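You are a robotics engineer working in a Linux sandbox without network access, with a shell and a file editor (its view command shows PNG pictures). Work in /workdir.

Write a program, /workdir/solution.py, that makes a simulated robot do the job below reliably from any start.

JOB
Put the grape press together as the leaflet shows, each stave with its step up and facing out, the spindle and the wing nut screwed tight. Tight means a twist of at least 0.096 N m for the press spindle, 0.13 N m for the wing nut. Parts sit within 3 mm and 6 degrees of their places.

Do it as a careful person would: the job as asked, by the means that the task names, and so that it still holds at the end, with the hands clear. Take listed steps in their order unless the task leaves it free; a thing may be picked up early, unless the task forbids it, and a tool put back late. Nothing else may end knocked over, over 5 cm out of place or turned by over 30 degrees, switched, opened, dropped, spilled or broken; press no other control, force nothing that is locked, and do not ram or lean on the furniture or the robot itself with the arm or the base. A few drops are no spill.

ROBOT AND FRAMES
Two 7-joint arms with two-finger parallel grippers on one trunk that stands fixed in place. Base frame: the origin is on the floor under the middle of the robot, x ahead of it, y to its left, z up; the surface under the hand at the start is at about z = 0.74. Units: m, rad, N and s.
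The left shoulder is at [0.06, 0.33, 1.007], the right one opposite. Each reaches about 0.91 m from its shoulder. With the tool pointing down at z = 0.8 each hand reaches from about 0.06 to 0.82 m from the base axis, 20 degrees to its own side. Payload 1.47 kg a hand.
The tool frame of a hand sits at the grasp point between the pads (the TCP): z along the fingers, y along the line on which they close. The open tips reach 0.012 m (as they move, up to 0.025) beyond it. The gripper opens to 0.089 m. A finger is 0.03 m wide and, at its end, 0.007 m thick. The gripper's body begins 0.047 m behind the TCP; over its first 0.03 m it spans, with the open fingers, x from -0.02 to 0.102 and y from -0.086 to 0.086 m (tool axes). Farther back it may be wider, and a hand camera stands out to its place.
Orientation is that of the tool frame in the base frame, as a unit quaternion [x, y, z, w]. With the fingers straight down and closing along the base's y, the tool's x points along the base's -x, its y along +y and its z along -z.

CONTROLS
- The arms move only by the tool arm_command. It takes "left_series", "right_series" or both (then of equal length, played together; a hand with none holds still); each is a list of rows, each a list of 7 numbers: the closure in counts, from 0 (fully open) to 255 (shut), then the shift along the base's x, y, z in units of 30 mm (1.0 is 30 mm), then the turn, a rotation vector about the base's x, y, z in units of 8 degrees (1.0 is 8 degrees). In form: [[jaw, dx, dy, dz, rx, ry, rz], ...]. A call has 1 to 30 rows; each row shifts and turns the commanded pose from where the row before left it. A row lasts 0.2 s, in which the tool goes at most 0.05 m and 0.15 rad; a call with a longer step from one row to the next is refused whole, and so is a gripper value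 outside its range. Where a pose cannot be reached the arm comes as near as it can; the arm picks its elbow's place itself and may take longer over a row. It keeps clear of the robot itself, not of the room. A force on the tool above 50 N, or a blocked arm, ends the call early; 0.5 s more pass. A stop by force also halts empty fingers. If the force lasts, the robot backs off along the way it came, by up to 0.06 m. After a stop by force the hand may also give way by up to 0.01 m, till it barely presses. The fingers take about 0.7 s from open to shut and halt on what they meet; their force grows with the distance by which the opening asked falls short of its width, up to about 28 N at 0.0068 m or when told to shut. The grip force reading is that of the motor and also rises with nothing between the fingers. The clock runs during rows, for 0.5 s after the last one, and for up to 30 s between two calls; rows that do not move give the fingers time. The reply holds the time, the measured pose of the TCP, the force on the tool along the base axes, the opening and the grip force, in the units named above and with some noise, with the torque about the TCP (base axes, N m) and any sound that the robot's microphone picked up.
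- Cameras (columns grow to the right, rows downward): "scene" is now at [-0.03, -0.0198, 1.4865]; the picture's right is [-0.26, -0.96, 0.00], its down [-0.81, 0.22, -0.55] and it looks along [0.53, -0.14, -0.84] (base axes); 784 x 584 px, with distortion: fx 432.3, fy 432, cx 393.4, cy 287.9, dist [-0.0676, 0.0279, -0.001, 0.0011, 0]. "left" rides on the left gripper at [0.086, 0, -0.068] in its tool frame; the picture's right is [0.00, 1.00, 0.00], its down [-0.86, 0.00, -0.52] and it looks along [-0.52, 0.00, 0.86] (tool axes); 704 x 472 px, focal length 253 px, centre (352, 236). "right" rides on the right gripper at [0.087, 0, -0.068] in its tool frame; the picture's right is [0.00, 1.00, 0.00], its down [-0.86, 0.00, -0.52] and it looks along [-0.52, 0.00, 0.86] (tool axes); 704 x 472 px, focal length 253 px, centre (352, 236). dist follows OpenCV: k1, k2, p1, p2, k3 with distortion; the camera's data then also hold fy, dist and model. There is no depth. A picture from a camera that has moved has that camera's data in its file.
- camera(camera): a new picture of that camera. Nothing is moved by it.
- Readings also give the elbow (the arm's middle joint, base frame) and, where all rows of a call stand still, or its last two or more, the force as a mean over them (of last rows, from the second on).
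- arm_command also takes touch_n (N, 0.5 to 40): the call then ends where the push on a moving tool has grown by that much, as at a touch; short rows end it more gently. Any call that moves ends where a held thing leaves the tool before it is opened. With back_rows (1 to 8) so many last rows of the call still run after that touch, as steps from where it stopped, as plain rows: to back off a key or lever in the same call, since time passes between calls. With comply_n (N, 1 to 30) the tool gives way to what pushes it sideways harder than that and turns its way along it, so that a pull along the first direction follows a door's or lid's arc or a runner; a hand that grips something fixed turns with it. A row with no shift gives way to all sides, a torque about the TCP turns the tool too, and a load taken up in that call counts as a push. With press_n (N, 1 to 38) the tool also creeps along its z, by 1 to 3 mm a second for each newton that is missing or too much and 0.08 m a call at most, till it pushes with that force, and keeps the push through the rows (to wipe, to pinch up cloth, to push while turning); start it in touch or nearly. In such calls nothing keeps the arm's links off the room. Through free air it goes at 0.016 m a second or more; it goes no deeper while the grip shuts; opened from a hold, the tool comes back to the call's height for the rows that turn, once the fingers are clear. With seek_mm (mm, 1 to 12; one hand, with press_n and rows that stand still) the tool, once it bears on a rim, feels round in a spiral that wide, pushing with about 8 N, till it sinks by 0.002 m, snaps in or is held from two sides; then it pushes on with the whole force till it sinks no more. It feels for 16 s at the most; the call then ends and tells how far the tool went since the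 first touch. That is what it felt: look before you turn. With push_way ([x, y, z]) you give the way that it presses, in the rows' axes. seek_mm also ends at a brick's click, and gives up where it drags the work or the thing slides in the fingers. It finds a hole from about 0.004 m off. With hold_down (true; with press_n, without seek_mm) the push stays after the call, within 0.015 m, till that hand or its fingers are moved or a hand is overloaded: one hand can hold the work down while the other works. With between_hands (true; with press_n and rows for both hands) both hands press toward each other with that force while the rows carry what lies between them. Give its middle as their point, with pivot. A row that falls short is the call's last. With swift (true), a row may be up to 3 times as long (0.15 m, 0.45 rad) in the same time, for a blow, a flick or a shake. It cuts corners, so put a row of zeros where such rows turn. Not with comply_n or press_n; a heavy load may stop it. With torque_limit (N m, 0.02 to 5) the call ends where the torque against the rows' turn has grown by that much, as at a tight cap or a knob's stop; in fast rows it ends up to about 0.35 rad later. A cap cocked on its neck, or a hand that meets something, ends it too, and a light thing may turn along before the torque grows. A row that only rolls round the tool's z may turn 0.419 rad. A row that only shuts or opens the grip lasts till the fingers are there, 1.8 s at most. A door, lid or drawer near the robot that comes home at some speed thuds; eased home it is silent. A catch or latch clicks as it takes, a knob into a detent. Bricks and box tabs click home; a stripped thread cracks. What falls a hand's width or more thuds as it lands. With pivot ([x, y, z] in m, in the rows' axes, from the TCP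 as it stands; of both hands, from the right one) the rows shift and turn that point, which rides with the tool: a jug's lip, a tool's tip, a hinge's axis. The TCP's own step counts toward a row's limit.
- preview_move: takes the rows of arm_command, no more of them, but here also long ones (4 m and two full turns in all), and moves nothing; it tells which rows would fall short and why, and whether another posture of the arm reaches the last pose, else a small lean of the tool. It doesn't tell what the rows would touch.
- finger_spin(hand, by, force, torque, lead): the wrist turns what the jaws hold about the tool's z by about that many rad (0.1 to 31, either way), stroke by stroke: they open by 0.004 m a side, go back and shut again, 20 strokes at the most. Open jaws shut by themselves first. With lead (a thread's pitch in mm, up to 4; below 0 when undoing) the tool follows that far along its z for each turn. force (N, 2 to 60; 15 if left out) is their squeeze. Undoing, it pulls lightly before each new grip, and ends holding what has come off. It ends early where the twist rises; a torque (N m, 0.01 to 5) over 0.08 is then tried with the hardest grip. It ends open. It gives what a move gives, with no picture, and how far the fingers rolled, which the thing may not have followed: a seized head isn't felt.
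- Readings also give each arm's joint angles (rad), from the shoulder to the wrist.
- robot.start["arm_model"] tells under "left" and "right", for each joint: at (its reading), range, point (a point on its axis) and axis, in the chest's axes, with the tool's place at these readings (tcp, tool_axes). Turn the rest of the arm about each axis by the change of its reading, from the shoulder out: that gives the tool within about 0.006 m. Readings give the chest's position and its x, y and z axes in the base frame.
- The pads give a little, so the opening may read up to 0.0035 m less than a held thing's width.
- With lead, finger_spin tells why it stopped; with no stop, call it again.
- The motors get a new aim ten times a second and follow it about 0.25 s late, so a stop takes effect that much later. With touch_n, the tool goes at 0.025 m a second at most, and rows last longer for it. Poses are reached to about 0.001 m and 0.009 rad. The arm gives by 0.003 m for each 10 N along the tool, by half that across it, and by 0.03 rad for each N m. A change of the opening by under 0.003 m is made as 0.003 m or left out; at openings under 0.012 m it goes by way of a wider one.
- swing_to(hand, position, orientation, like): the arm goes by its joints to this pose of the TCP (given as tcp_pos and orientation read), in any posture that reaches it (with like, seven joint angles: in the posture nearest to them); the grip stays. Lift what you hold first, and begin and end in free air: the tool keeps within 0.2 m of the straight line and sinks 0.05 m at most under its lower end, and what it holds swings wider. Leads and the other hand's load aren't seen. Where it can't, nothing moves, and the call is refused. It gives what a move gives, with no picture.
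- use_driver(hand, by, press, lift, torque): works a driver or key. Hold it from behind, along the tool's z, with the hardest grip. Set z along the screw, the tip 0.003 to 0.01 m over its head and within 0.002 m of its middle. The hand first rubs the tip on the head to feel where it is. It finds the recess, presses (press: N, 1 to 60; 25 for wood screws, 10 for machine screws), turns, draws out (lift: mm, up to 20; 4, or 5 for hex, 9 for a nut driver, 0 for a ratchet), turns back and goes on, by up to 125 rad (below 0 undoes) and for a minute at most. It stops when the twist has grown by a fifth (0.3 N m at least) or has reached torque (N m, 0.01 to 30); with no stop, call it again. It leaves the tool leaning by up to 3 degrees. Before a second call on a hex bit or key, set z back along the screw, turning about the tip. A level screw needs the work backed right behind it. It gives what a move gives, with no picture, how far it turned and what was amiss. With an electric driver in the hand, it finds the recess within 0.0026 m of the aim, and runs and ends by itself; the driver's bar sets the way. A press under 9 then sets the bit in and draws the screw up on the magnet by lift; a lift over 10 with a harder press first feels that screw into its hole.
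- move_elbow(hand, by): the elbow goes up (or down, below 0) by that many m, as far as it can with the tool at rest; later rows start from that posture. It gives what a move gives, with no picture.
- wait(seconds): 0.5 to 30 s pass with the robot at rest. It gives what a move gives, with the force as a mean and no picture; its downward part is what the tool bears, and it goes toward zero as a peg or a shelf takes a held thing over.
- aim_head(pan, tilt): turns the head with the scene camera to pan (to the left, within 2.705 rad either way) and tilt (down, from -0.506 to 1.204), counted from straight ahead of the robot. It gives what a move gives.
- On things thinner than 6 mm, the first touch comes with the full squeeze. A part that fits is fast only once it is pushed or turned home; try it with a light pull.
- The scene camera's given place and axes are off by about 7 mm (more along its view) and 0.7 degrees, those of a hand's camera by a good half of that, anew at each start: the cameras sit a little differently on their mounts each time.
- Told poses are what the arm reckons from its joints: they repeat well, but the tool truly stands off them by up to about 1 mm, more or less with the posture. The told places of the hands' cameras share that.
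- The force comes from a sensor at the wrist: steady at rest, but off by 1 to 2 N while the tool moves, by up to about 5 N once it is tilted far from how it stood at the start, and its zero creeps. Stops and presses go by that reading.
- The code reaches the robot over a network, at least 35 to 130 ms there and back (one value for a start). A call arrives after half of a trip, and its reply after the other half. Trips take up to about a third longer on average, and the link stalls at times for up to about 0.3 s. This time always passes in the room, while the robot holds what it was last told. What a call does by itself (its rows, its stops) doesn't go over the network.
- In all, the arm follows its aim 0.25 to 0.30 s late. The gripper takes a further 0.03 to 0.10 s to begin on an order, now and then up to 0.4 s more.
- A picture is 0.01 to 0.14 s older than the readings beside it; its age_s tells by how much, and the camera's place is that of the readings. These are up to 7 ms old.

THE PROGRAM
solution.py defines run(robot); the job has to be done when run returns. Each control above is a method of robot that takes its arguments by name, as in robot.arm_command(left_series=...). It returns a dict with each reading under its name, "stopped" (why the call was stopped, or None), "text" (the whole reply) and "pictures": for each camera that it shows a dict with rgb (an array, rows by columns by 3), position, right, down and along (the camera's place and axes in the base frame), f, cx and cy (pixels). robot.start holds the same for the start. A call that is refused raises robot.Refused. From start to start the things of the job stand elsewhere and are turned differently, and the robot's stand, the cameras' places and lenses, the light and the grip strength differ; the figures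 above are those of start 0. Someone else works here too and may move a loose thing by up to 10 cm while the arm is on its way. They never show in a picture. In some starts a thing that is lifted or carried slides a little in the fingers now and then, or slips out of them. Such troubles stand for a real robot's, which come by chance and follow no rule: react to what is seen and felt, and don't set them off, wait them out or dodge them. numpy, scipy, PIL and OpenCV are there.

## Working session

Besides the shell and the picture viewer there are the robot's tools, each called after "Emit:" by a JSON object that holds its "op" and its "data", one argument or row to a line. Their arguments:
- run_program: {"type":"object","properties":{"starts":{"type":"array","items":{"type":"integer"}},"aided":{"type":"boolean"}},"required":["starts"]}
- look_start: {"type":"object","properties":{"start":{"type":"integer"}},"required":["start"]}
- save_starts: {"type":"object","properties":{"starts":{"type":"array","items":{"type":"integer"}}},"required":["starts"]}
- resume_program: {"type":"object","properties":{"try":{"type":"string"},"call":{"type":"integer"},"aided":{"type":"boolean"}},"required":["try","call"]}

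Start 0 reads:
time: 0.0
left_tcp_pos: [0.383, 0.0809, 1.0814]
left_orientation: [0.0, 1.0, 0.0, 0.001]
left_wrist_force: [0.0, 0.0, 0.0]
left_ft_torque: [0.0, 0.0, 0.0]
left_grip_width: 0.0888
left_grasp_force: 0.1
left_joint angles: [0.737, -0.241, -0.068, 1.963, -0.017, 1.415, -2.47]
left_elbow: [0.0479, 0.3449, 1.3041]
right_tcp_pos: [0.3893, -0.2507, 1.0483]
right_orientation: [0.0, 1.0, -0.001, 0.0]
right_wrist_force: [0.0, 0.0, 0.0]
right_ft_torque: [0.0, 0.0, 0.0]
right_grip_width: 0.0888
right_grasp_force: 0.0
right_joint angles: [1.293, -0.738, -0.754, 2.232, -0.482, 1.504, -2.419]
right_elbow: [0.0481, -0.5021, 1.2488]
chest position: [0.0001, -0.0, 1.007]
chest axes: [[1.0, 0.0004, 0.0], [-0.0004, 1.0, 0.0], [0.0, 0.0, 1.0]]
head pan, tilt: [-0.267, 0.991]
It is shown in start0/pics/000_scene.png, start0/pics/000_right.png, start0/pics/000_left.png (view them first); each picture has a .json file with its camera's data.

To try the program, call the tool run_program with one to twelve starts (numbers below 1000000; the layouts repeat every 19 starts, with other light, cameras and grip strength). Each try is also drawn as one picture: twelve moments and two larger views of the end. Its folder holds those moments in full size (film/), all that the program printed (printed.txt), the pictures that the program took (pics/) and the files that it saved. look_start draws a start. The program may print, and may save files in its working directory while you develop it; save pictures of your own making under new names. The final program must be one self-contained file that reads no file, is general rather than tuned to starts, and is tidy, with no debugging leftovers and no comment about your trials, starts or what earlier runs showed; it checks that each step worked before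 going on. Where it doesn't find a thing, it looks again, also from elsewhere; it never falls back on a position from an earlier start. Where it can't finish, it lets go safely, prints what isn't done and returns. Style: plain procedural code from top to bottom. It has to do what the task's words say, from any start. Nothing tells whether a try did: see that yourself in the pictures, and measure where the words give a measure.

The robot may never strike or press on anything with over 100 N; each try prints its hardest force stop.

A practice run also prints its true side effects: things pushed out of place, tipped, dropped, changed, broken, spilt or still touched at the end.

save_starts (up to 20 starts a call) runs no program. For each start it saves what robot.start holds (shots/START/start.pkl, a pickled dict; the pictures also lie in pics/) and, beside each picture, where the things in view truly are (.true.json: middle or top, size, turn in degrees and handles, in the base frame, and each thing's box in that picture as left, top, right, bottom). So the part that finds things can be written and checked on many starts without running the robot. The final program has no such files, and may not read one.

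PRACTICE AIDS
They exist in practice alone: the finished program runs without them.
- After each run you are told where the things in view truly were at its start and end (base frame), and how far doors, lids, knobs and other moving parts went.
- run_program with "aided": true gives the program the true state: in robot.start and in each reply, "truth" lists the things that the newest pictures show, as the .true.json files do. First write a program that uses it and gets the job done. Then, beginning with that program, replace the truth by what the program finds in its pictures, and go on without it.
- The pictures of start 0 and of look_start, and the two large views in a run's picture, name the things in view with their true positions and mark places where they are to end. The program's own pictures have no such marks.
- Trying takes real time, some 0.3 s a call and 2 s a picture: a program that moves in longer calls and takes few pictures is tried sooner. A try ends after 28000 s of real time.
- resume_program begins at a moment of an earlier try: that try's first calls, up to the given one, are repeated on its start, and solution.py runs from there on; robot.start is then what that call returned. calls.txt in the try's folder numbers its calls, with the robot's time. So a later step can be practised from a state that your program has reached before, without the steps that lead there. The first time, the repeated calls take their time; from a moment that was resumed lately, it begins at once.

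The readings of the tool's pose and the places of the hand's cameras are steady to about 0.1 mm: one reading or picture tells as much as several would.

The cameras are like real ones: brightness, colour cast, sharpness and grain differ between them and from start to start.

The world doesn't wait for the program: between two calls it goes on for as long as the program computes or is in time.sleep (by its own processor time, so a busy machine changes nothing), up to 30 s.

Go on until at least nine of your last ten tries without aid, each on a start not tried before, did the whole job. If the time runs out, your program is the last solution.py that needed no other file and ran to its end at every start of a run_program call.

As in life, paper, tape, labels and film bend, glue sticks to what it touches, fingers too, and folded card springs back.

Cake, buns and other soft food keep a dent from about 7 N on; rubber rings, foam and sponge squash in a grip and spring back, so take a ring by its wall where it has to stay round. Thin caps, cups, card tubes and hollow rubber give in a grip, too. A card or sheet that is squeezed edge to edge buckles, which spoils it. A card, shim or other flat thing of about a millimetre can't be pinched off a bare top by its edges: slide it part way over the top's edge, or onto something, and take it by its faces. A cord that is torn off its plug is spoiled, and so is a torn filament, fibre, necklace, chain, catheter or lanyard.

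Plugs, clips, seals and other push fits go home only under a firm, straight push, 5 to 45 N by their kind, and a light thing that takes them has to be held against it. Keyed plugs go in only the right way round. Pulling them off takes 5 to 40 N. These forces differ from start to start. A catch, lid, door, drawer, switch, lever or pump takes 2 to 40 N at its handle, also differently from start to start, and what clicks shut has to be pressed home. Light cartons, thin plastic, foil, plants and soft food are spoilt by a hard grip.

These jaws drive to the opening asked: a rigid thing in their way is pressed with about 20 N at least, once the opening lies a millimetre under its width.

```bash
cd /workdir; ls -laR . | head -50; for f in start0/pics/*.json; do echo $f; cat $f; echo; done; nproc; free -g
```

```text
.:
total 16
drwxr-xr-x  4 agent agent 4096 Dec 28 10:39 .
drwxr-xr-x 22 root  root  4096 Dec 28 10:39 ..
drwxr-xr-x  2 agent agent 4096 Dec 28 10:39 pics
drwxr-xr-x  3 agent agent 4096 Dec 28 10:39 start0

./pics:
total 8
drwxr-xr-x 2 agent agent 4096 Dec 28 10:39 .
drwxr-xr-x 4 agent agent 4096 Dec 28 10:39 ..

./start0:
total 12
drwxr-xr-x 3 agent agent 4096 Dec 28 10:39 .
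drwxr-xr-x 4 agent agent 4096 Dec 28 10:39 ..
drwxr-xr-x 2 agent agent 4096 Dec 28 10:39 pics

./start0/pics:
total 1492
drwxr-xr-x 2 agent agent   4096 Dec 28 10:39 .
drwxr-xr-x 3 agent agent   4096 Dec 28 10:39 ..
-rw-r--r-- 1 agent agent    196 Jan  1  1970 000_left.json
-rw-r--r-- 1 agent agent 469480 Jan  1  1970 000_left.png
-rw-r--r-- 1 agent agent    197 Jan  1  1970 000_right.json
-rw-r--r-- 1 agent agent 438383 Jan  1  1970 000_right.png
-rw-r--r-- 1 agent agent    276 Jan  1  1970 000_scene.json
-rw-r--r-- 1 agent agent 591007 Jan  1  1970 000_scene.png
start0/pics/000_left.json
{"position": [0.2966, 0.082, 1.1502], "right": [0.0007, 1.0, -0.0005], "down": [0.8544, -0.0004, 0.5196], "along": [0.5196, -0.0008, -0.8544], "f": 252.8, "cx": 352.0, "cy": 236.0, "age_s": 0.043}
start0/pics/000_right.json
{"position": [0.3031, -0.2506, 1.1166], "right": [0.001, 1.0, -0.0014], "down": [0.8543, -0.0002, 0.5197], "along": [0.5197, -0.0017, -0.8543], "f": 252.8, "cx": 352.0, "cy": 236.0, "age_s": 0.025}
start0/pics/000_scene.json
{"position": [-0.03, -0.0198, 1.4865], "right": [-0.2639, -0.9646, 0.0], "down": [-0.807, 0.2208, -0.5477], "along": [0.5283, -0.1445, -0.8367], "f": 432.3, "cx": 393.4, "cy": 287.9, "fy": 432.0, "dist": [-0.0676, 0.0279, -0.001, 0.0011, 0], "model": "radial", "age_s": 0.019}
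2
               total        used        free      shared  buff/cache   available
Mem:               3           0           3           0           0           3
Swap:              0           0           0
```

View /workdir/start0/pics/000_scene.png

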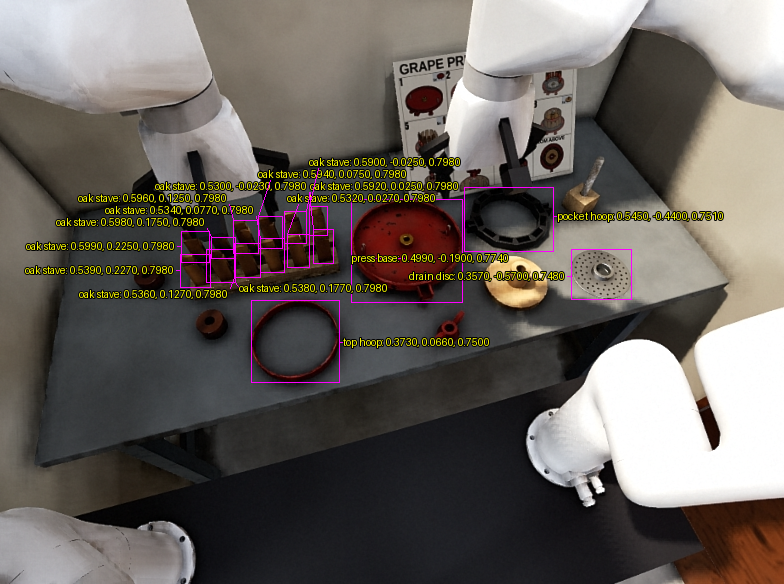

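View /workdir/start0/pics/000_right.png

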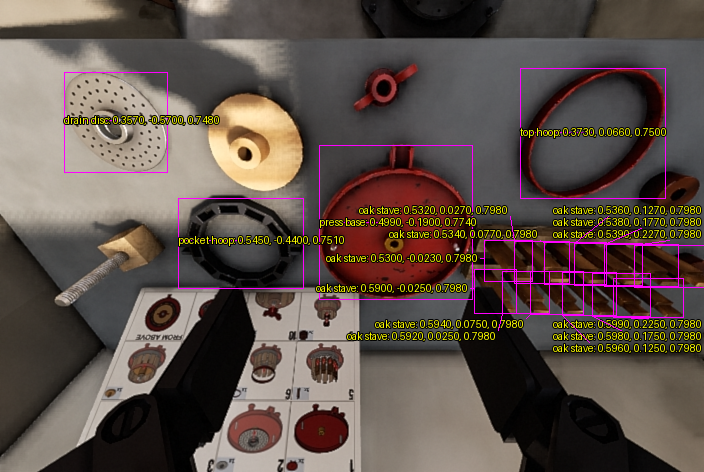

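View /workdir/start0/pics/000_left.png

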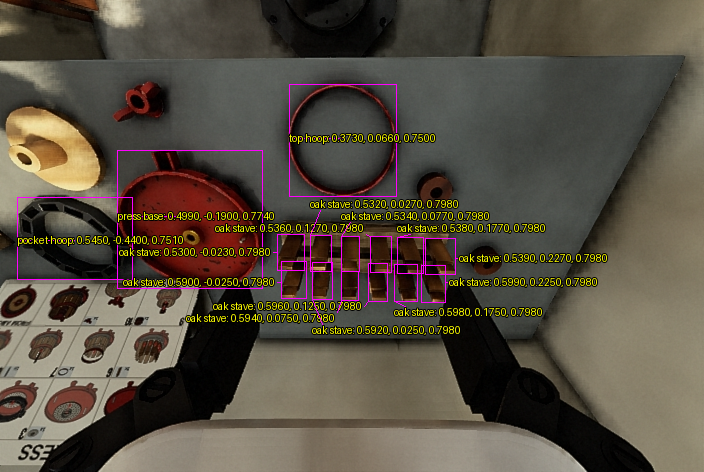

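Emit:
{"op": "save_starts", "data": {
  "starts": [0,1,2,3,4,5,6,7,8,9,10,11,12,13,14,15,16,17,18]
}}

```text
shots/0: start.pkl, pics/000_scene.true.json, pics/000_right.true.json, pics/000_left.true.json
shots/1: start.pkl, pics/000_scene.true.json, pics/000_right.true.json, pics/000_left.true.json
shots/2: start.pkl, pics/000_scene.true.json, pics/000_right.true.json, pics/000_left.true.json
shots/3: start.pkl, pics/000_scene.true.json, pics/000_right.true.json, pics/000_left.true.json
shots/4: start.pkl, pics/000_scene.true.json, pics/000_right.true.json, pics/000_left.true.json
shots/5: start.pkl, pics/000_scene.true.json, pics/000_right.true.json, pics/000_left.true.json
shots/6: start.pkl, pics/000_scene.true.json, pics/000_right.true.json, pics/000_left.true.json
shots/7: start.pkl, pics/000_scene.true.json, pics/000_right.true.json, pics/000_left.true.json
shots/8: start.pkl, pics/000_scene.true.json, pics/000_right.true.json, pics/000_left.true.json
shots/9: start.pkl, pics/000_scene.true.json, pics/000_right.true.json, pics/000_left.true.json
shots/10: start.pkl, pics/000_scene.true.json, pics/000_right.true.json, pics/000_left.true.json
shots/11: start.pkl, pics/000_scene.true.json, pics/000_right.true.json, pics/000_left.true.json
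shots/12: start.pkl, pics/000_scene.true.json, pics/000_right.true.json, pics/000_left.true.json
shots/13: start.pkl, pics/000_scene.true.json, pics/000_right.true.json, pics/000_left.true.json
shots/14: start.pkl, pics/000_scene.true.json, pics/000_right.true.json, pics/000_left.true.json
shots/15: start.pkl, pics/000_scene.true.json, pics/000_right.true.json, pics/000_left.true.json
shots/16: start.pkl, pics/000_scene.true.json, pics/000_right.true.json, pics/000_left.true.json
shots/17: start.pkl, pics/000_scene.true.json, pics/000_right.true.json, pics/000_left.true.json
shots/18: start.pkl, pics/000_scene.true.json, pics/000_right.true.json, pics/000_left.true.json
```

```bash
cd /workdir; ls shots/0 shots/0/pics; cat shots/0/pics/000_scene.true.json; echo; python3 -c "
import pickle
d=pickle.load(open('shots/0/start.pkl','rb'))
for k,v in d.items():
    if k!='pictures': print(k,':',v)
    else:
        for c,p in v.items(): print(c,{a:(b if a!='rgb' else b.shape) for a,b in p.items()})
"; python3 --version; pip list 2>/dev/null
```

```text
shots/0:
pics
start.pkl

shots/0/pics:
000_left.json
000_left.png
000_left.true.json
000_right.json
000_right.png
000_right.true.json
000_scene.json
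000_scene.png
000_scene.true.json
{"time_s": 0.0, "things": [{"name": "press base", "centre": [0.499, -0.19, 0.774], "size": [0.225, 0.25, 0.069], "yaw": -90.0, "tilt": 0, "foot_top_z": [0.74, 0.809], "box": [351, 199, 462, 302]}, {"name": "drain disc", "centre": [0.357, -0.57, 0.748], "size": [0.124, 0.124, 0.016], "yaw": 14.0, "tilt": 0, "foot_top_z": [0.74, 0.756], "box": [571, 249, 631, 299]}, {"name": "pocket hoop", "centre": [0.545, -0.44, 0.751], "size": [0.202, 0.169, 0.022], "yaw": -90.0, "tilt": 0, "foot_top_z": [0.74, 0.762], "box": [464, 187, 553, 251]}, {"name": "oak stave", "centre": [0.539, 0.227, 0.798], "size": [0.028, 0.012, 0.105], "yaw": -92.0, "tilt": 0, "foot_top_z": [0.746, 0.851], "box": [180, 254, 210, 287]}, {"name": "oak stave", "centre": [0.538, 0.177, 0.798], "size": [0.028, 0.012, 0.105], "yaw": -92.0, "tilt": 0, "foot_top_z": [0.746, 0.851], "box": [206, 249, 235, 282]}, {"name": "oak stave", "centre": [0.536, 0.127, 0.798], "size": [0.028, 0.012, 0.105], "yaw": -92.0, "tilt": 0, "foot_top_z": [0.746, 0.851], "box": [234, 243, 260, 277]}, {"name": "oak stave", "centre": [0.534, 0.077, 0.798], "size": [0.028, 0.012, 0.105], "yaw": -92.0, "tilt": 0, "foot_top_z": [0.746, 0.851], "box": [260, 238, 284, 272]}, {"name": "oak stave", "centre": [0.532, 0.027, 0.798], "size": [0.028, 0.012, 0.105], "yaw": -92.0, "tilt": 0, "foot_top_z": [0.746, 0.851], "box": [287, 234, 309, 267]}, {"name": "oak stave", "centre": [0.53, -0.023, 0.798], "size": [0.028, 0.012, 0.105], "yaw": -92.0, "tilt": 0, "foot_top_z": [0.746, 0.851], "box": [313, 229, 333, 263]}, {"name": "oak stave", "centre": [0.599, 0.225, 0.798], "size": [0.028, 0.012, 0.105], "yaw": -92.0, "tilt": 0, "foot_top_z": [0.746, 0.851], "box": [181, 231, 209, 262]}, {"name": "oak stave", "centre":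 [0.598, 0.175, 0.798], "size": [0.028, 0.012, 0.105], "yaw": -92.0, "tilt": 0, "foot_top_z": [0.746, 0.851], "box": [211, 237, 235, 258]}, {"name": "oak stave", "centre": [0.596, 0.125, 0.798], "size": [0.028, 0.012, 0.105], "yaw": -92.0, "tilt": 0, "foot_top_z": [0.746, 0.851], "box": [233, 220, 258, 253]}, {"name": "oak stave", "centre": [0.594, 0.075, 0.798], "size": [0.028, 0.012, 0.105], "yaw": -92.0, "tilt": 0, "foot_top_z": [0.746, 0.851], "box": [258, 216, 282, 248]}, {"name": "oak stave", "centre": [0.592, 0.025, 0.798], "size": [0.028, 0.012, 0.105], "yaw": -92.0, "tilt": 0, "foot_top_z": [0.746, 0.851], "box": [284, 211, 306, 243]}, {"name": "oak stave", "centre": [0.59, -0.025, 0.798], "size": [0.028, 0.012, 0.105], "yaw": -92.0, "tilt": 0, "foot_top_z": [0.746, 0.851], "box": [309, 206, 327, 235]}, {"name": "top hoop", "centre": [0.373, 0.066, 0.75], "size": [0.161, 0.161, 0.02], "yaw": -82.0, "tilt": 0, "foot_top_z": [0.74, 0.76], "box": [251, 300, 339, 382]}]}
stopped : None
text : time: 0.0
left_tcp_pos: [0.383, 0.0809, 1.0814]
left_orientation: [0.0, 1.0, 0.0, 0.001]
left_wrist_force: [0.0, 0.0, 0.0]
left_ft_torque: [0.0, 0.0, 0.0]
left_grip_width: 0.0888
left_grasp_force: 0.1
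left_joint angles: [0.737, -0.241, -0.068, 1.963, -0.017, 1.415, -2.47]
left_elbow: [0.0479, 0.3449, 1.3041]
right_tcp_pos: [0.3893, -0.2507, 1.0483]
right_orientation: [0.0, 1.0, -0.001, 0.0]
right_wrist_force: [0.0, 0.0, 0.0]
right_ft_torque: [0.0, 0.0, 0.0]
right_grip_width: 0.0888
right_grasp_force: 0.0
right_joint angles: [1.293, -0.738, -0.754, 2.232, -0.482, 1.504, -2.419]
right_elbow: [0.0481, -0.5021, 1.2488]
chest position: [0.0001, -0.0, 1.007]
chest axes: [[1.0, 0.0004, 0.0], [-0.0004, 1.0, 0.0], [0.0, 0.0, 1.0]]
head pan, tilt: [-0.267, 0.991]
time : 0.0
left_tcp_pos : [0.383, 0.0809, 1.0814]
left_orientation : [0.0, 1.0, 0.0, 0.001]
left_wrist_force : [0.0, 0.0, 0.0]
left_ft_torque : [0.0, 0.0, 0.0]
left_grip_width : 0.0888
left_grasp_force : 0.1
left_joint angles : [0.737, -0.241, -0.068, 1.963, -0.017, 1.415, -2.47]
left_elbow : [0.0479, 0.3449, 1.3041]
right_tcp_pos : [0.3893, -0.2507, 1.0483]
right_orientation : [0.0, 1.0, -0.001, 0.0]
right_wrist_force : [0.0, 0.0, 0.0]
right_ft_torque : [0.0, 0.0, 0.0]
right_grip_width : 0.0888
right_grasp_force : 0.0
right_joint angles : [1.293, -0.738, -0.754, 2.232, -0.482, 1.504, -2.419]
right_elbow : [0.0481, -0.5021, 1.2488]
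chest position : [0.0001, -0.0, 1.007]
chest axes : [[1.0, 0.0004, 0.0], [-0.0004, 1.0, 0.0], [0.0, 0.0, 1.0]]
head pan, tilt : [-0.267, 0.991]
scene {'position': array([-0.03  , -0.0198,  1.4865]), 'right': array([-0.2639, -0.9646,  0.    ]), 'down': array([-0.807 ,  0.2208, -0.5477]), 'along': array([ 0.5283, -0.1445, -0.8367]), 'f': 432.3, 'cx': 393.4, 'cy': 287.9, 'fy': 432.0, 'dist': array([-0.0676,  0.0279, -0.001 ,  0.0011,  0.    ]), 'model': 'radial', 'age_s': 0.019, 'rgb': (584, 784, 3)}
right {'position': array([ 0.3031, -0.2506,  1.1166]), 'right': array([ 0.001 ,  1.    , -0.0014]), 'down': array([ 8.543e-01, -2.000e-04,  5.197e-01]), 'along': array([ 0.5197, -0.0017, -0.8543]), 'f': 252.8, 'cx': 352.0, 'cy': 236.0, 'age_s': 0.025, 'rgb': (472, 704, 3)}
left {'position': array([0.2966, 0.082 , 1.1502]), 'right': array([ 7.e-04,  1.e+00, -5.e-04]), 'down': array([ 8.544e-01, -4.000e-04,  5.196e-01]), 'along': array([ 5.196e-01, -8.000e-04, -8.544e-01]), 'f': 252.8, 'cx': 352.0, 'cy': 236.0, 'age_s': 0.043, 'rgb': (472, 704, 3)}
arm_model : {'left': {'at': [0.73583, -0.24016, -0.06789, 1.96402, -0.01658, 1.41616, -2.46964], 'range': [[-3.05433, 3.05433], [-2.02458, 2.05949], [-3.05433, 3.05433], [-0.05236, 3.15905], [-3.05433, 3.05433], [-1.65806, 3.10669], [-3.05433, 3.05433]], 'point': [[0.06, 0.33, 0.0], [0.06, 0.33, 0.0], [0.0083, 0.3768, 0.2846], [0.0484, 0.3453, 0.297], [0.3233, 0.1281, 0.3212], [0.3233, 0.1281, 0.3212], [0.3829, 0.0807, 0.2243]], 'axis': [[0.0, 0.0, -1.0], [0.6712, 0.7413, 0.0], [0.1763, -0.1597, -0.9713], [0.6208, 0.7838, -0.0161], [-0.7731, 0.6155, 0.153], [0.6229, 0.7823, 0.0003], [-0.001, 0.0004, 1.0]], 'slides': [False, False, False, False, False, False, False], 'tcp': [0.383, 0.0806, 0.0745], 'tool_axes': [[-1.0, 0.0005, -0.001],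 [0.0005, 1.0, -0.0004], [0.001, -0.0004, -1.0]]}, 'right': {'at': [1.29294, -0.7388, -0.75363, 2.23228, -0.48171, 1.5043, -2.41972], 'range': [[-3.05433, 3.05433], [-2.02458, 2.05949], [-3.05433, 3.05433], [-0.05236, 3.15905], [-3.05433, 3.05433], [-1.65806, 3.10669], [-3.05433, 3.05433]], 'point': [[0.06, -0.33, 0.0], [0.06, -0.33, 0.0], [0.0059, -0.5197, 0.2166], [0.0482, -0.5024, 0.2424], [0.3319, -0.3006, 0.2881], [0.3319, -0.3006, 0.2881], [0.3891, -0.2506, 0.1911]], 'axis': [[0.0, 0.0, 1.0], [-0.9616, 0.2743, 0.0], [-0.1847, -0.6476, 0.7393], [-0.5624, 0.6865, 0.4608], [0.7494, 0.6587, -0.0667], [-0.6603, 0.751, -0.0017], [0.0008, -0.0015, -1.0]], 'slides': [False, False, False, False, False, False, False], 'tcp': [0.3892, -0.2508, 0.0413], 'tool_axes': [[-1.0, 0.0007, -0.0008], [0.0007, 1.0, -0.0015], [0.0008, -0.0015, -1.0]]}}
Python 3.13.15
```

```bash
cd /workdir; python3 - <<'E'
import json,glob
import numpy as np
from PIL import Image
for s in range(19):
    seen={}
    for c in ['scene','left','right']:
        t=json.load(open(f'shots/{s}/pics/000_{c}.true.json'))
        for th in t['things']:
            seen[(th['name'],tuple(th['centre']))]=th
    print('---',s)
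    st=[]
    for k,th in seen.items():
        if th['name']=='oak stave': st.append((th['centre'][:2],th['yaw']));continue
        print({a:b for a,b in th.items() if a!='box'})
    print(st)
ims=[Image.open(f'shots/{s}/pics/000_scene.png') for s in range(19)]
for k in range(0,19,6):
    W=Image.new('RGB',(784*3,584*2))
    for i,im in enumerate(ims[k:k+6]): W.paste(im,((i%3)*784,(i//3)*584))
    W.save(f'pics/m{k}.png')
E
python3 -c "
import numpy,scipy,cv2,PIL;print(numpy.__version__,scipy.__version__,cv2.__version__,PIL.__version__)"; python3 -c "import matplotlib"; which gcc g++ cc
```

```text
--- 0
{'name': 'press base', 'centre': [0.499, -0.19, 0.774], 'size': [0.225, 0.25, 0.069], 'yaw': -90.0, 'tilt': 0, 'foot_top_z': [0.74, 0.809]}
{'name': 'drain disc', 'centre': [0.357, -0.57, 0.748], 'size': [0.124, 0.124, 0.016], 'yaw': 14.0, 'tilt': 0, 'foot_top_z': [0.74, 0.756]}
{'name': 'pocket hoop', 'centre': [0.545, -0.44, 0.751], 'size': [0.202, 0.169, 0.022], 'yaw': -90.0, 'tilt': 0, 'foot_top_z': [0.74, 0.762]}
{'name': 'top hoop', 'centre': [0.373, 0.066, 0.75], 'size': [0.161, 0.161, 0.02], 'yaw': -82.0, 'tilt': 0, 'foot_top_z': [0.74, 0.76]}
[([0.539, 0.227], -92.0), ([0.538, 0.177], -92.0), ([0.536, 0.127], -92.0), ([0.534, 0.077], -92.0), ([0.532, 0.027], -92.0), ([0.53, -0.023], -92.0), ([0.599, 0.225], -92.0), ([0.598, 0.175], -92.0), ([0.596, 0.125], -92.0), ([0.594, 0.075], -92.0), ([0.592, 0.025], -92.0), ([0.59, -0.025], -92.0)]
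--- 1
{'name': 'press base', 'centre': [0.449, -0.14, 0.774], 'size': [0.225, 0.25, 0.069], 'yaw': -90.0, 'tilt': 0, 'foot_top_z': [0.74, 0.809]}
{'name': 'drain disc', 'centre': [0.326, -0.671, 0.748], 'size': [0.124, 0.124, 0.016], 'yaw': 149.0, 'tilt': 0, 'foot_top_z': [0.74, 0.756]}
{'name': 'pocket hoop', 'centre': [0.495, -0.39, 0.751], 'size': [0.202, 0.169, 0.022], 'yaw': -90.0, 'tilt': 0, 'foot_top_z': [0.74, 0.762]}
{'name': 'top hoop', 'centre': [0.334, 0.073, 0.75], 'size': [0.161, 0.161, 0.02], 'yaw': -86.0, 'tilt': 0, 'foot_top_z': [0.74, 0.76]}
[([0.499, 0.313], -96.0), ([0.494, 0.264], -96.0), ([0.488, 0.214], -96.0), ([0.482, 0.164], -96.0), ([0.477, 0.115], -96.0), ([0.471, 0.065], -96.0), ([0.559, 0.307], -96.0), ([0.553, 0.257], -96.0), ([0.548, 0.207], -96.0), ([0.542, 0.158], -96.0), ([0.536, 0.108], -96.0), ([0.531, 0.058], -96.0)]
--- 2
{'name': 'press base', 'centre': [0.599, -0.14, 0.774], 'size': [0.225, 0.25, 0.069], 'yaw': -90.0, 'tilt': 0, 'foot_top_z': [0.74, 0.809]}
{'name': 'drain disc', 'centre': [0.44, -0.535, 0.748], 'size': [0.124, 0.124, 0.016], 'yaw': 143.0, 'tilt': 0, 'foot_top_z': [0.74, 0.756]}
{'name': 'pocket hoop', 'centre': [0.635, -0.397, 0.751], 'size': [0.202, 0.169, 0.022], 'yaw': -88.0, 'tilt': 0, 'foot_top_z': [0.74, 0.762]}
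{'name': 'top hoop', 'centre': [0.5, 0.098, 0.75], 'size': [0.161, 0.161, 0.02], 'yaw': -99.0, 'tilt': 0, 'foot_top_z': [0.74, 0.76]}
[([0.654, 0.297], -91.0), ([0.653, 0.247], -91.0), ([0.652, 0.197], -91.0), ([0.651, 0.147], -91.0), ([0.649, 0.097], -91.0), ([0.648, 0.047], -91.0), ([0.714, 0.296], -91.0), ([0.713, 0.246], -91.0), ([0.712, 0.196], -91.0), ([0.71, 0.146], -91.0), ([0.709, 0.096], -91.0), ([0.708, 0.046], -91.0)]
--- 3
{'name': 'press base', 'centre': [0.48, -0.041, 0.774], 'size': [0.225, 0.25, 0.069], 'yaw': -87.0, 'tilt': 0, 'foot_top_z': [0.74, 0.809]}
{'name': 'drain disc', 'centre': [0.382, -0.509, 0.748], 'size': [0.124, 0.124, 0.016], 'yaw': 96.0, 'tilt': 0, 'foot_top_z': [0.74, 0.756]}
{'name': 'pocket hoop', 'centre': [0.536, -0.288, 0.751], 'size': [0.202, 0.169, 0.022], 'yaw': -91.0, 'tilt': 0, 'foot_top_z': [0.74, 0.762]}
{'name': 'top hoop', 'centre': [0.393, 0.192, 0.75], 'size': [0.161, 0.161, 0.02], 'yaw': -89.0, 'tilt': 0, 'foot_top_z': [0.74, 0.76]}
[([0.535, 0.355], -67.0), ([0.555, 0.309], -67.0), ([0.574, 0.263], -67.0), ([0.594, 0.217], -67.0), ([0.614, 0.171], -67.0), ([0.634, 0.125], -67.0), ([0.59, 0.378], -67.0), ([0.61, 0.333], -67.0), ([0.629, 0.287], -67.0), ([0.649, 0.241], -67.0), ([0.669, 0.195], -67.0), ([0.689, 0.149], -67.0)]
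--- 4
{'name': 'press base', 'centre': [0.449, -0.14, 0.774], 'size': [0.225, 0.25, 0.069], 'yaw': -90.0, 'tilt': 0, 'foot_top_z': [0.74, 0.809]}
{'name': 'drain disc', 'centre': [0.313, -0.522, 0.748], 'size': [0.124, 0.124, 0.016], 'yaw': 11.0, 'tilt': 0, 'foot_top_z': [0.74, 0.756]}
{'name': 'pocket hoop', 'centre': [0.493, -0.39, 0.751], 'size': [0.202, 0.169, 0.022], 'yaw': -91.0, 'tilt': 0, 'foot_top_z': [0.74, 0.762]}
{'name': 'top hoop', 'centre': [0.352, 0.106, 0.75], 'size': [0.161, 0.161, 0.02], 'yaw': -76.0, 'tilt': 0, 'foot_top_z': [0.74, 0.76]}
[([0.54, 0.29], -82.0), ([0.547, 0.24], -82.0), ([0.554, 0.191], -82.0), ([0.561, 0.141], -82.0), ([0.569, 0.092], -82.0), ([0.576, 0.042], -82.0), ([0.599, 0.298], -82.0), ([0.606, 0.249], -82.0), ([0.613, 0.199], -82.0), ([0.621, 0.15], -82.0), ([0.628, 0.1], -82.0), ([0.635, 0.051], -82.0)]
--- 5
{'name': 'press base', 'centre': [0.449, -0.14, 0.774], 'size': [0.225, 0.25, 0.069], 'yaw': -90.0, 'tilt': 0, 'foot_top_z': [0.74, 0.809]}
{'name': 'drain disc', 'centre': [0.335, -0.63, 0.748], 'size': [0.124, 0.124, 0.016], 'yaw': -147.0, 'tilt': 0, 'foot_top_z': [0.74, 0.756]}
{'name': 'pocket hoop', 'centre': [0.495, -0.39, 0.751], 'size': [0.202, 0.169, 0.022], 'yaw': -90.0, 'tilt': 0, 'foot_top_z': [0.74, 0.762]}
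{'name': 'top hoop', 'centre': [0.324, 0.099, 0.75], 'size': [0.161, 0.161, 0.02], 'yaw': 169.0, 'tilt': 0, 'foot_top_z': [0.74, 0.76]}
[([0.532, 0.268], -92.0), ([0.53, 0.218], -92.0), ([0.528, 0.168], -92.0), ([0.526, 0.118], -92.0), ([0.524, 0.068], -92.0), ([0.521, 0.018], -92.0), ([0.592, 0.266], -92.0), ([0.59, 0.216], -92.0), ([0.588, 0.166], -92.0), ([0.586, 0.116], -92.0), ([0.584, 0.066], -92.0), ([0.581, 0.016], -92.0)]
--- 6
{'name': 'press base', 'centre': [0.549, -0.04, 0.774], 'size': [0.225, 0.25, 0.069], 'yaw': -90.0, 'tilt': 0, 'foot_top_z': [0.74, 0.809]}
{'name': 'drain disc', 'centre': [0.387, -0.46, 0.748], 'size': [0.124, 0.124, 0.016], 'yaw': -117.0, 'tilt': 0, 'foot_top_z': [0.74, 0.756]}
{'name': 'pocket hoop', 'centre': [0.592, -0.313, 0.751], 'size': [0.202, 0.169, 0.022], 'yaw': -90.0, 'tilt': 0, 'foot_top_z': [0.74, 0.762]}
{'name': 'top hoop', 'centre': [0.447, 0.2, 0.75], 'size': [0.161, 0.161, 0.02], 'yaw': -90.0, 'tilt': 0, 'foot_top_z': [0.74, 0.76]}
[([0.584, 0.38], -89.0), ([0.584, 0.33], -89.0), ([0.585, 0.28], -89.0), ([0.586, 0.23], -89.0), ([0.586, 0.18], -89.0), ([0.587, 0.13], -89.0), ([0.644, 0.38], -89.0), ([0.644, 0.33], -89.0), ([0.645, 0.28], -89.0), ([0.646, 0.23], -89.0), ([0.646, 0.18], -89.0), ([0.647, 0.13], -89.0)]
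--- 7
{'name': 'press base', 'centre': [0.549, -0.09, 0.774], 'size': [0.225, 0.25, 0.069], 'yaw': -90.0, 'tilt': 0, 'foot_top_z': [0.74, 0.809]}
{'name': 'drain disc', 'centre': [0.41, -0.57, 0.748], 'size': [0.124, 0.124, 0.016], 'yaw': 0.0, 'tilt': 0, 'foot_top_z': [0.74, 0.756]}
{'name': 'pocket hoop', 'centre': [0.595, -0.324, 0.751], 'size': [0.202, 0.169, 0.022], 'yaw': -90.0, 'tilt': 0, 'foot_top_z': [0.74, 0.762]}
{'name': 'top hoop', 'centre': [0.509, 0.133, 0.75], 'size': [0.161, 0.161, 0.02], 'yaw': 174.0, 'tilt': 0, 'foot_top_z': [0.74, 0.76]}
[([0.685, 0.35], -100.0), ([0.676, 0.3], -100.0), ([0.667, 0.251], -100.0), ([0.658, 0.202], -100.0), ([0.649, 0.153], -100.0), ([0.64, 0.104], -100.0), ([0.744, 0.339], -100.0), ([0.735, 0.29], -100.0), ([0.726, 0.24], -100.0), ([0.717, 0.191], -100.0), ([0.708, 0.142], -100.0), ([0.699, 0.093], -100.0)]
--- 8
{'name': 'press base', 'centre': [0.499, -0.04, 0.774], 'size': [0.225, 0.25, 0.069], 'yaw': -90.0, 'tilt': 0, 'foot_top_z': [0.74, 0.809]}
{'name': 'drain disc', 'centre': [0.365, -0.503, 0.748], 'size': [0.124, 0.124, 0.016], 'yaw': -17.0, 'tilt': 0, 'foot_top_z': [0.74, 0.756]}
{'name': 'pocket hoop', 'centre': [0.533, -0.273, 0.751], 'size': [0.202, 0.169, 0.022], 'yaw': -88.0, 'tilt': 0, 'foot_top_z': [0.74, 0.762]}
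{'name': 'top hoop', 'centre': [0.348, 0.214, 0.75], 'size': [0.161, 0.161, 0.02], 'yaw': 57.0, 'tilt': 0, 'foot_top_z': [0.74, 0.76]}
[([0.626, 0.402], -101.0), ([0.617, 0.353], -101.0), ([0.607, 0.304], -101.0), ([0.598, 0.254], -101.0), ([0.589, 0.205], -101.0), ([0.58, 0.156], -101.0), ([0.685, 0.391], -101.0), ([0.676, 0.342], -101.0), ([0.666, 0.292], -101.0), ([0.657, 0.243], -101.0), ([0.648, 0.194], -101.0), ([0.639, 0.145], -101.0)]
--- 9
{'name': 'press base', 'centre': [0.45, -0.04, 0.774], 'size': [0.225, 0.25, 0.069], 'yaw': -90.0, 'tilt': 0, 'foot_top_z': [0.74, 0.809]}
{'name': 'drain disc', 'centre': [0.303, -0.402, 0.748], 'size': [0.124, 0.124, 0.016], 'yaw': -97.0, 'tilt': 0, 'foot_top_z': [0.74, 0.756]}
{'name': 'pocket hoop', 'centre': [0.486, -0.3, 0.751], 'size': [0.202, 0.169, 0.022], 'yaw': -89.0, 'tilt': 0, 'foot_top_z': [0.74, 0.762]}
{'name': 'top hoop', 'centre': [0.437, 0.186, 0.75], 'size': [0.161, 0.161, 0.02], 'yaw': -85.0, 'tilt': 0, 'foot_top_z': [0.74, 0.76]}
[([0.617, 0.386], -100.0), ([0.608, 0.337], -100.0), ([0.599, 0.287], -100.0), ([0.59, 0.238], -100.0), ([0.581, 0.189], -100.0), ([0.572, 0.14], -100.0), ([0.676, 0.375], -100.0), ([0.667, 0.326], -100.0), ([0.658, 0.277], -100.0), ([0.649, 0.227], -100.0), ([0.64, 0.178], -100.0), ([0.631, 0.129], -100.0)]
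--- 10
{'name': 'press base', 'centre': [0.549, -0.04, 0.774], 'size': [0.225, 0.25, 0.069], 'yaw': -90.0, 'tilt': 0, 'foot_top_z': [0.74, 0.809]}
{'name': 'drain disc', 'centre': [0.392, -0.526, 0.748], 'size': [0.124, 0.124, 0.016], 'yaw': 88.0, 'tilt': 0, 'foot_top_z': [0.74, 0.756]}
{'name': 'pocket hoop', 'centre': [0.587, -0.312, 0.751], 'size': [0.202, 0.169, 0.022], 'yaw': 89.0, 'tilt': 0, 'foot_top_z': [0.74, 0.762]}
{'name': 'top hoop', 'centre': [0.428, 0.234, 0.75], 'size': [0.161, 0.161, 0.02], 'yaw': -11.0, 'tilt': 0, 'foot_top_z': [0.74, 0.76]}
[([0.567, 0.429], -85.0), ([0.572, 0.379], -85.0), ([0.576, 0.329], -85.0), ([0.58, 0.28], -85.0), ([0.585, 0.23], -85.0), ([0.589, 0.18], -85.0), ([0.627, 0.434], -85.0), ([0.632, 0.384], -85.0), ([0.636, 0.335], -85.0), ([0.64, 0.285], -85.0), ([0.645, 0.235], -85.0), ([0.649, 0.185], -85.0)]
--- 11
{'name': 'press base', 'centre': [0.499, -0.04, 0.774], 'size': [0.225, 0.25, 0.069], 'yaw': -90.0, 'tilt': 0, 'foot_top_z': [0.74, 0.809]}
{'name': 'drain disc', 'centre': [0.349, -0.401, 0.748], 'size': [0.124, 0.124, 0.016], 'yaw': 85.0, 'tilt': 0, 'foot_top_z': [0.74, 0.756]}
{'name': 'pocket hoop', 'centre': [0.535, -0.297, 0.751], 'size': [0.202, 0.169, 0.022], 'yaw': -93.0, 'tilt': 0, 'foot_top_z': [0.74, 0.762]}
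{'name': 'top hoop', 'centre': [0.392, 0.186, 0.75], 'size': [0.161, 0.161, 0.02], 'yaw': 3.0, 'tilt': 0, 'foot_top_z': [0.74, 0.76]}
[([0.6, 0.413], -103.0), ([0.588, 0.364], -103.0), ([0.577, 0.315], -103.0), ([0.565, 0.267], -103.0), ([0.554, 0.218], -103.0), ([0.542, 0.169], -103.0), ([0.658, 0.399], -103.0), ([0.647, 0.35], -103.0), ([0.635, 0.302], -103.0), ([0.624, 0.253], -103.0), ([0.612, 0.204], -103.0), ([0.601, 0.156], -103.0)]
--- 12
{'name': 'press base', 'centre': [0.545, -0.036, 0.774], 'size': [0.225, 0.25, 0.069], 'yaw': -92.0, 'tilt': 0, 'foot_top_z': [0.74, 0.809]}
{'name': 'drain disc', 'centre': [0.447, -0.519, 0.748], 'size': [0.124, 0.124, 0.016], 'yaw': 6.0, 'tilt': 0, 'foot_top_z': [0.74, 0.756]}
{'name': 'pocket hoop', 'centre': [0.583, -0.295, 0.751], 'size': [0.202, 0.169, 0.022], 'yaw': -88.0, 'tilt': 0, 'foot_top_z': [0.74, 0.762]}
{'name': 'top hoop', 'centre': [0.46, 0.21, 0.75], 'size': [0.161, 0.161, 0.02], 'yaw': 173.0, 'tilt': 0, 'foot_top_z': [0.74, 0.76]}
[([0.626, 0.389], -96.0), ([0.621, 0.339], -96.0), ([0.615, 0.289], -96.0), ([0.61, 0.24], -96.0), ([0.605, 0.19], -96.0), ([0.599, 0.14], -96.0), ([0.686, 0.382], -96.0), ([0.68, 0.332], -96.0), ([0.675, 0.283], -96.0), ([0.67, 0.233], -96.0), ([0.664, 0.183], -96.0), ([0.659, 0.134], -96.0)]
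--- 13
{'name': 'press base', 'centre': [0.499, -0.09, 0.774], 'size': [0.225, 0.25, 0.069], 'yaw': -90.0, 'tilt': 0, 'foot_top_z': [0.74, 0.809]}
{'name': 'drain disc', 'centre': [0.371, -0.503, 0.748], 'size': [0.124, 0.124, 0.016], 'yaw': -180.0, 'tilt': 0, 'foot_top_z': [0.74, 0.756]}
{'name': 'pocket hoop', 'centre': [0.541, -0.349, 0.751], 'size': [0.202, 0.169, 0.022], 'yaw': -92.0, 'tilt': 0, 'foot_top_z': [0.74, 0.762]}
{'name': 'top hoop', 'centre': [0.343, 0.148, 0.75], 'size': [0.161, 0.161, 0.02], 'yaw': 121.0, 'tilt': 0, 'foot_top_z': [0.74, 0.76]}
[([0.496, 0.337], -91.0), ([0.495, 0.287], -91.0), ([0.495, 0.237], -91.0), ([0.494, 0.187], -91.0), ([0.493, 0.137], -91.0), ([0.493, 0.087], -91.0), ([0.556, 0.336], -91.0), ([0.555, 0.286], -91.0), ([0.555, 0.236], -91.0), ([0.554, 0.186], -91.0), ([0.553, 0.136], -91.0), ([0.553, 0.086], -91.0)]
--- 14
{'name': 'press base', 'centre': [0.453, -0.092, 0.774], 'size': [0.225, 0.25, 0.069], 'yaw': -91.0, 'tilt': 0, 'foot_top_z': [0.74, 0.809]}
{'name': 'drain disc', 'centre': [0.302, -0.485, 0.748], 'size': [0.124, 0.124, 0.016], 'yaw': -80.0, 'tilt': 0, 'foot_top_z': [0.74, 0.756]}
{'name': 'pocket hoop', 'centre': [0.495, -0.34, 0.751], 'size': [0.202, 0.169, 0.022], 'yaw': -90.0, 'tilt': 0, 'foot_top_z': [0.74, 0.762]}
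{'name': 'top hoop', 'centre': [0.322, 0.153, 0.75], 'size': [0.161, 0.161, 0.02], 'yaw': -98.0, 'tilt': 0, 'foot_top_z': [0.74, 0.76]}
[([0.519, 0.332], -97.0), ([0.513, 0.282], -97.0), ([0.507, 0.232], -97.0), ([0.501, 0.183], -97.0), ([0.495, 0.133], -97.0), ([0.489, 0.083], -97.0), ([0.578, 0.325], -97.0), ([0.572, 0.275], -97.0), ([0.567, 0.225], -97.0), ([0.561, 0.176], -97.0), ([0.555, 0.126], -97.0), ([0.549, 0.076], -97.0)]
--- 15
{'name': 'press base', 'centre': [0.478, -0.131, 0.774], 'size': [0.225, 0.25, 0.069], 'yaw': -91.0, 'tilt': 0, 'foot_top_z': [0.74, 0.809]}
{'name': 'drain disc', 'centre': [0.371, -0.549, 0.748], 'size': [0.124, 0.124, 0.016], 'yaw': -106.0, 'tilt': 0, 'foot_top_z': [0.74, 0.756]}
{'name': 'pocket hoop', 'centre': [0.545, -0.39, 0.751], 'size': [0.202, 0.169, 0.022], 'yaw': -90.0, 'tilt': 0, 'foot_top_z': [0.74, 0.762]}
{'name': 'top hoop', 'centre': [0.43, 0.1, 0.75], 'size': [0.161, 0.161, 0.02], 'yaw': -80.0, 'tilt': 0, 'foot_top_z': [0.74, 0.76]}
[([0.592, 0.311], -84.0), ([0.597, 0.262], -84.0), ([0.602, 0.212], -84.0), ([0.607, 0.162], -84.0), ([0.612, 0.112], -84.0), ([0.616, 0.063], -84.0), ([0.652, 0.317], -84.0), ([0.657, 0.267], -84.0), ([0.662, 0.218], -84.0), ([0.667, 0.168], -84.0), ([0.671, 0.118], -84.0), ([0.676, 0.068], -84.0)]
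--- 16
{'name': 'press base', 'centre': [0.599, -0.04, 0.774], 'size': [0.225, 0.25, 0.069], 'yaw': -90.0, 'tilt': 0, 'foot_top_z': [0.74, 0.809]}
{'name': 'drain disc', 'centre': [0.556, -0.49, 0.748], 'size': [0.124, 0.124, 0.016], 'yaw': 42.0, 'tilt': 0, 'foot_top_z': [0.74, 0.756]}
{'name': 'pocket hoop', 'centre': [0.641, -0.28, 0.751], 'size': [0.202, 0.169, 0.022], 'yaw': -87.0, 'tilt': 0, 'foot_top_z': [0.74, 0.762]}
{'name': 'top hoop', 'centre': [0.477, 0.238, 0.75], 'size': [0.161, 0.161, 0.02], 'yaw': -178.0, 'tilt': 0, 'foot_top_z': [0.74, 0.76]}
[([0.632, 0.402], -93.0), ([0.629, 0.352], -93.0), ([0.627, 0.302], -93.0), ([0.625, 0.252], -93.0), ([0.622, 0.202], -93.0), ([0.62, 0.152], -93.0), ([0.692, 0.399], -93.0), ([0.689, 0.349], -93.0), ([0.687, 0.299], -93.0), ([0.685, 0.249], -93.0), ([0.682, 0.199], -93.0), ([0.68, 0.149], -93.0)]
--- 17
{'name': 'press base', 'centre': [0.449, 0.01, 0.774], 'size': [0.225, 0.25, 0.069], 'yaw': -90.0, 'tilt': 0, 'foot_top_z': [0.74, 0.809]}
{'name': 'drain disc', 'centre': [0.31, -0.423, 0.748], 'size': [0.124, 0.124, 0.016], 'yaw': 157.0, 'tilt': 0, 'foot_top_z': [0.74, 0.756]}
{'name': 'pocket hoop', 'centre': [0.495, -0.24, 0.751], 'size': [0.202, 0.169, 0.022], 'yaw': -90.0, 'tilt': 0, 'foot_top_z': [0.74, 0.762]}
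{'name': 'top hoop', 'centre': [0.336, 0.233, 0.75], 'size': [0.161, 0.161, 0.02], 'yaw': 97.0, 'tilt': 0, 'foot_top_z': [0.74, 0.76]}
[([0.504, 0.43], -87.0), ([0.506, 0.38], -87.0), ([0.509, 0.331], -87.0), ([0.511, 0.281], -87.0), ([0.513, 0.231], -87.0), ([0.516, 0.181], -87.0), ([0.564, 0.433], -87.0), ([0.566, 0.383], -87.0), ([0.569, 0.333], -87.0), ([0.571, 0.283], -87.0), ([0.573, 0.233], -87.0), ([0.576, 0.184], -87.0)]
--- 18
{'name': 'press base', 'centre': [0.549, -0.04, 0.774], 'size': [0.225, 0.25, 0.069], 'yaw': -90.0, 'tilt': 0, 'foot_top_z': [0.74, 0.809]}
{'name': 'drain disc', 'centre': [0.399, -0.543, 0.748], 'size': [0.124, 0.124, 0.016], 'yaw': 48.0, 'tilt': 0, 'foot_top_z': [0.74, 0.756]}
{'name': 'pocket hoop', 'centre': [0.59, -0.276, 0.751], 'size': [0.202, 0.169, 0.022], 'yaw': -91.0, 'tilt': 0, 'foot_top_z': [0.74, 0.762]}
{'name': 'top hoop', 'centre': [0.458, 0.18, 0.75], 'size': [0.161, 0.161, 0.02], 'yaw': -99.0, 'tilt': 0, 'foot_top_z': [0.74, 0.76]}
[([0.7, 0.383], -108.0), ([0.685, 0.335], -108.0), ([0.67, 0.288], -108.0), ([0.654, 0.24], -108.0), ([0.639, 0.193], -108.0), ([0.623, 0.145], -108.0), ([0.758, 0.364], -108.0), ([0.742, 0.317], -108.0), ([0.727, 0.269], -108.0), ([0.711, 0.222], -108.0), ([0.696, 0.174], -108.0), ([0.68, 0.127], -108.0)]
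2.3.5 1.16.1 4.12.0 12.3.0Traceback (most recent call last):
  File "<string>", line 1, in <module>
    import matplotlib
ModuleNotFoundError: No module named 'matplotlib'
which: no gcc in (/usr/local/sbin:/usr/local/bin:/usr/sbin:/usr/bin:/sbin:/bin)
which: no g++ in (/usr/local/sbin:/usr/local/bin:/usr/sbin:/usr/bin:/sbin:/bin)
which: no cc in (/usr/local/sbin:/usr/local/bin:/usr/sbin:/usr/bin:/sbin:/bin)
```

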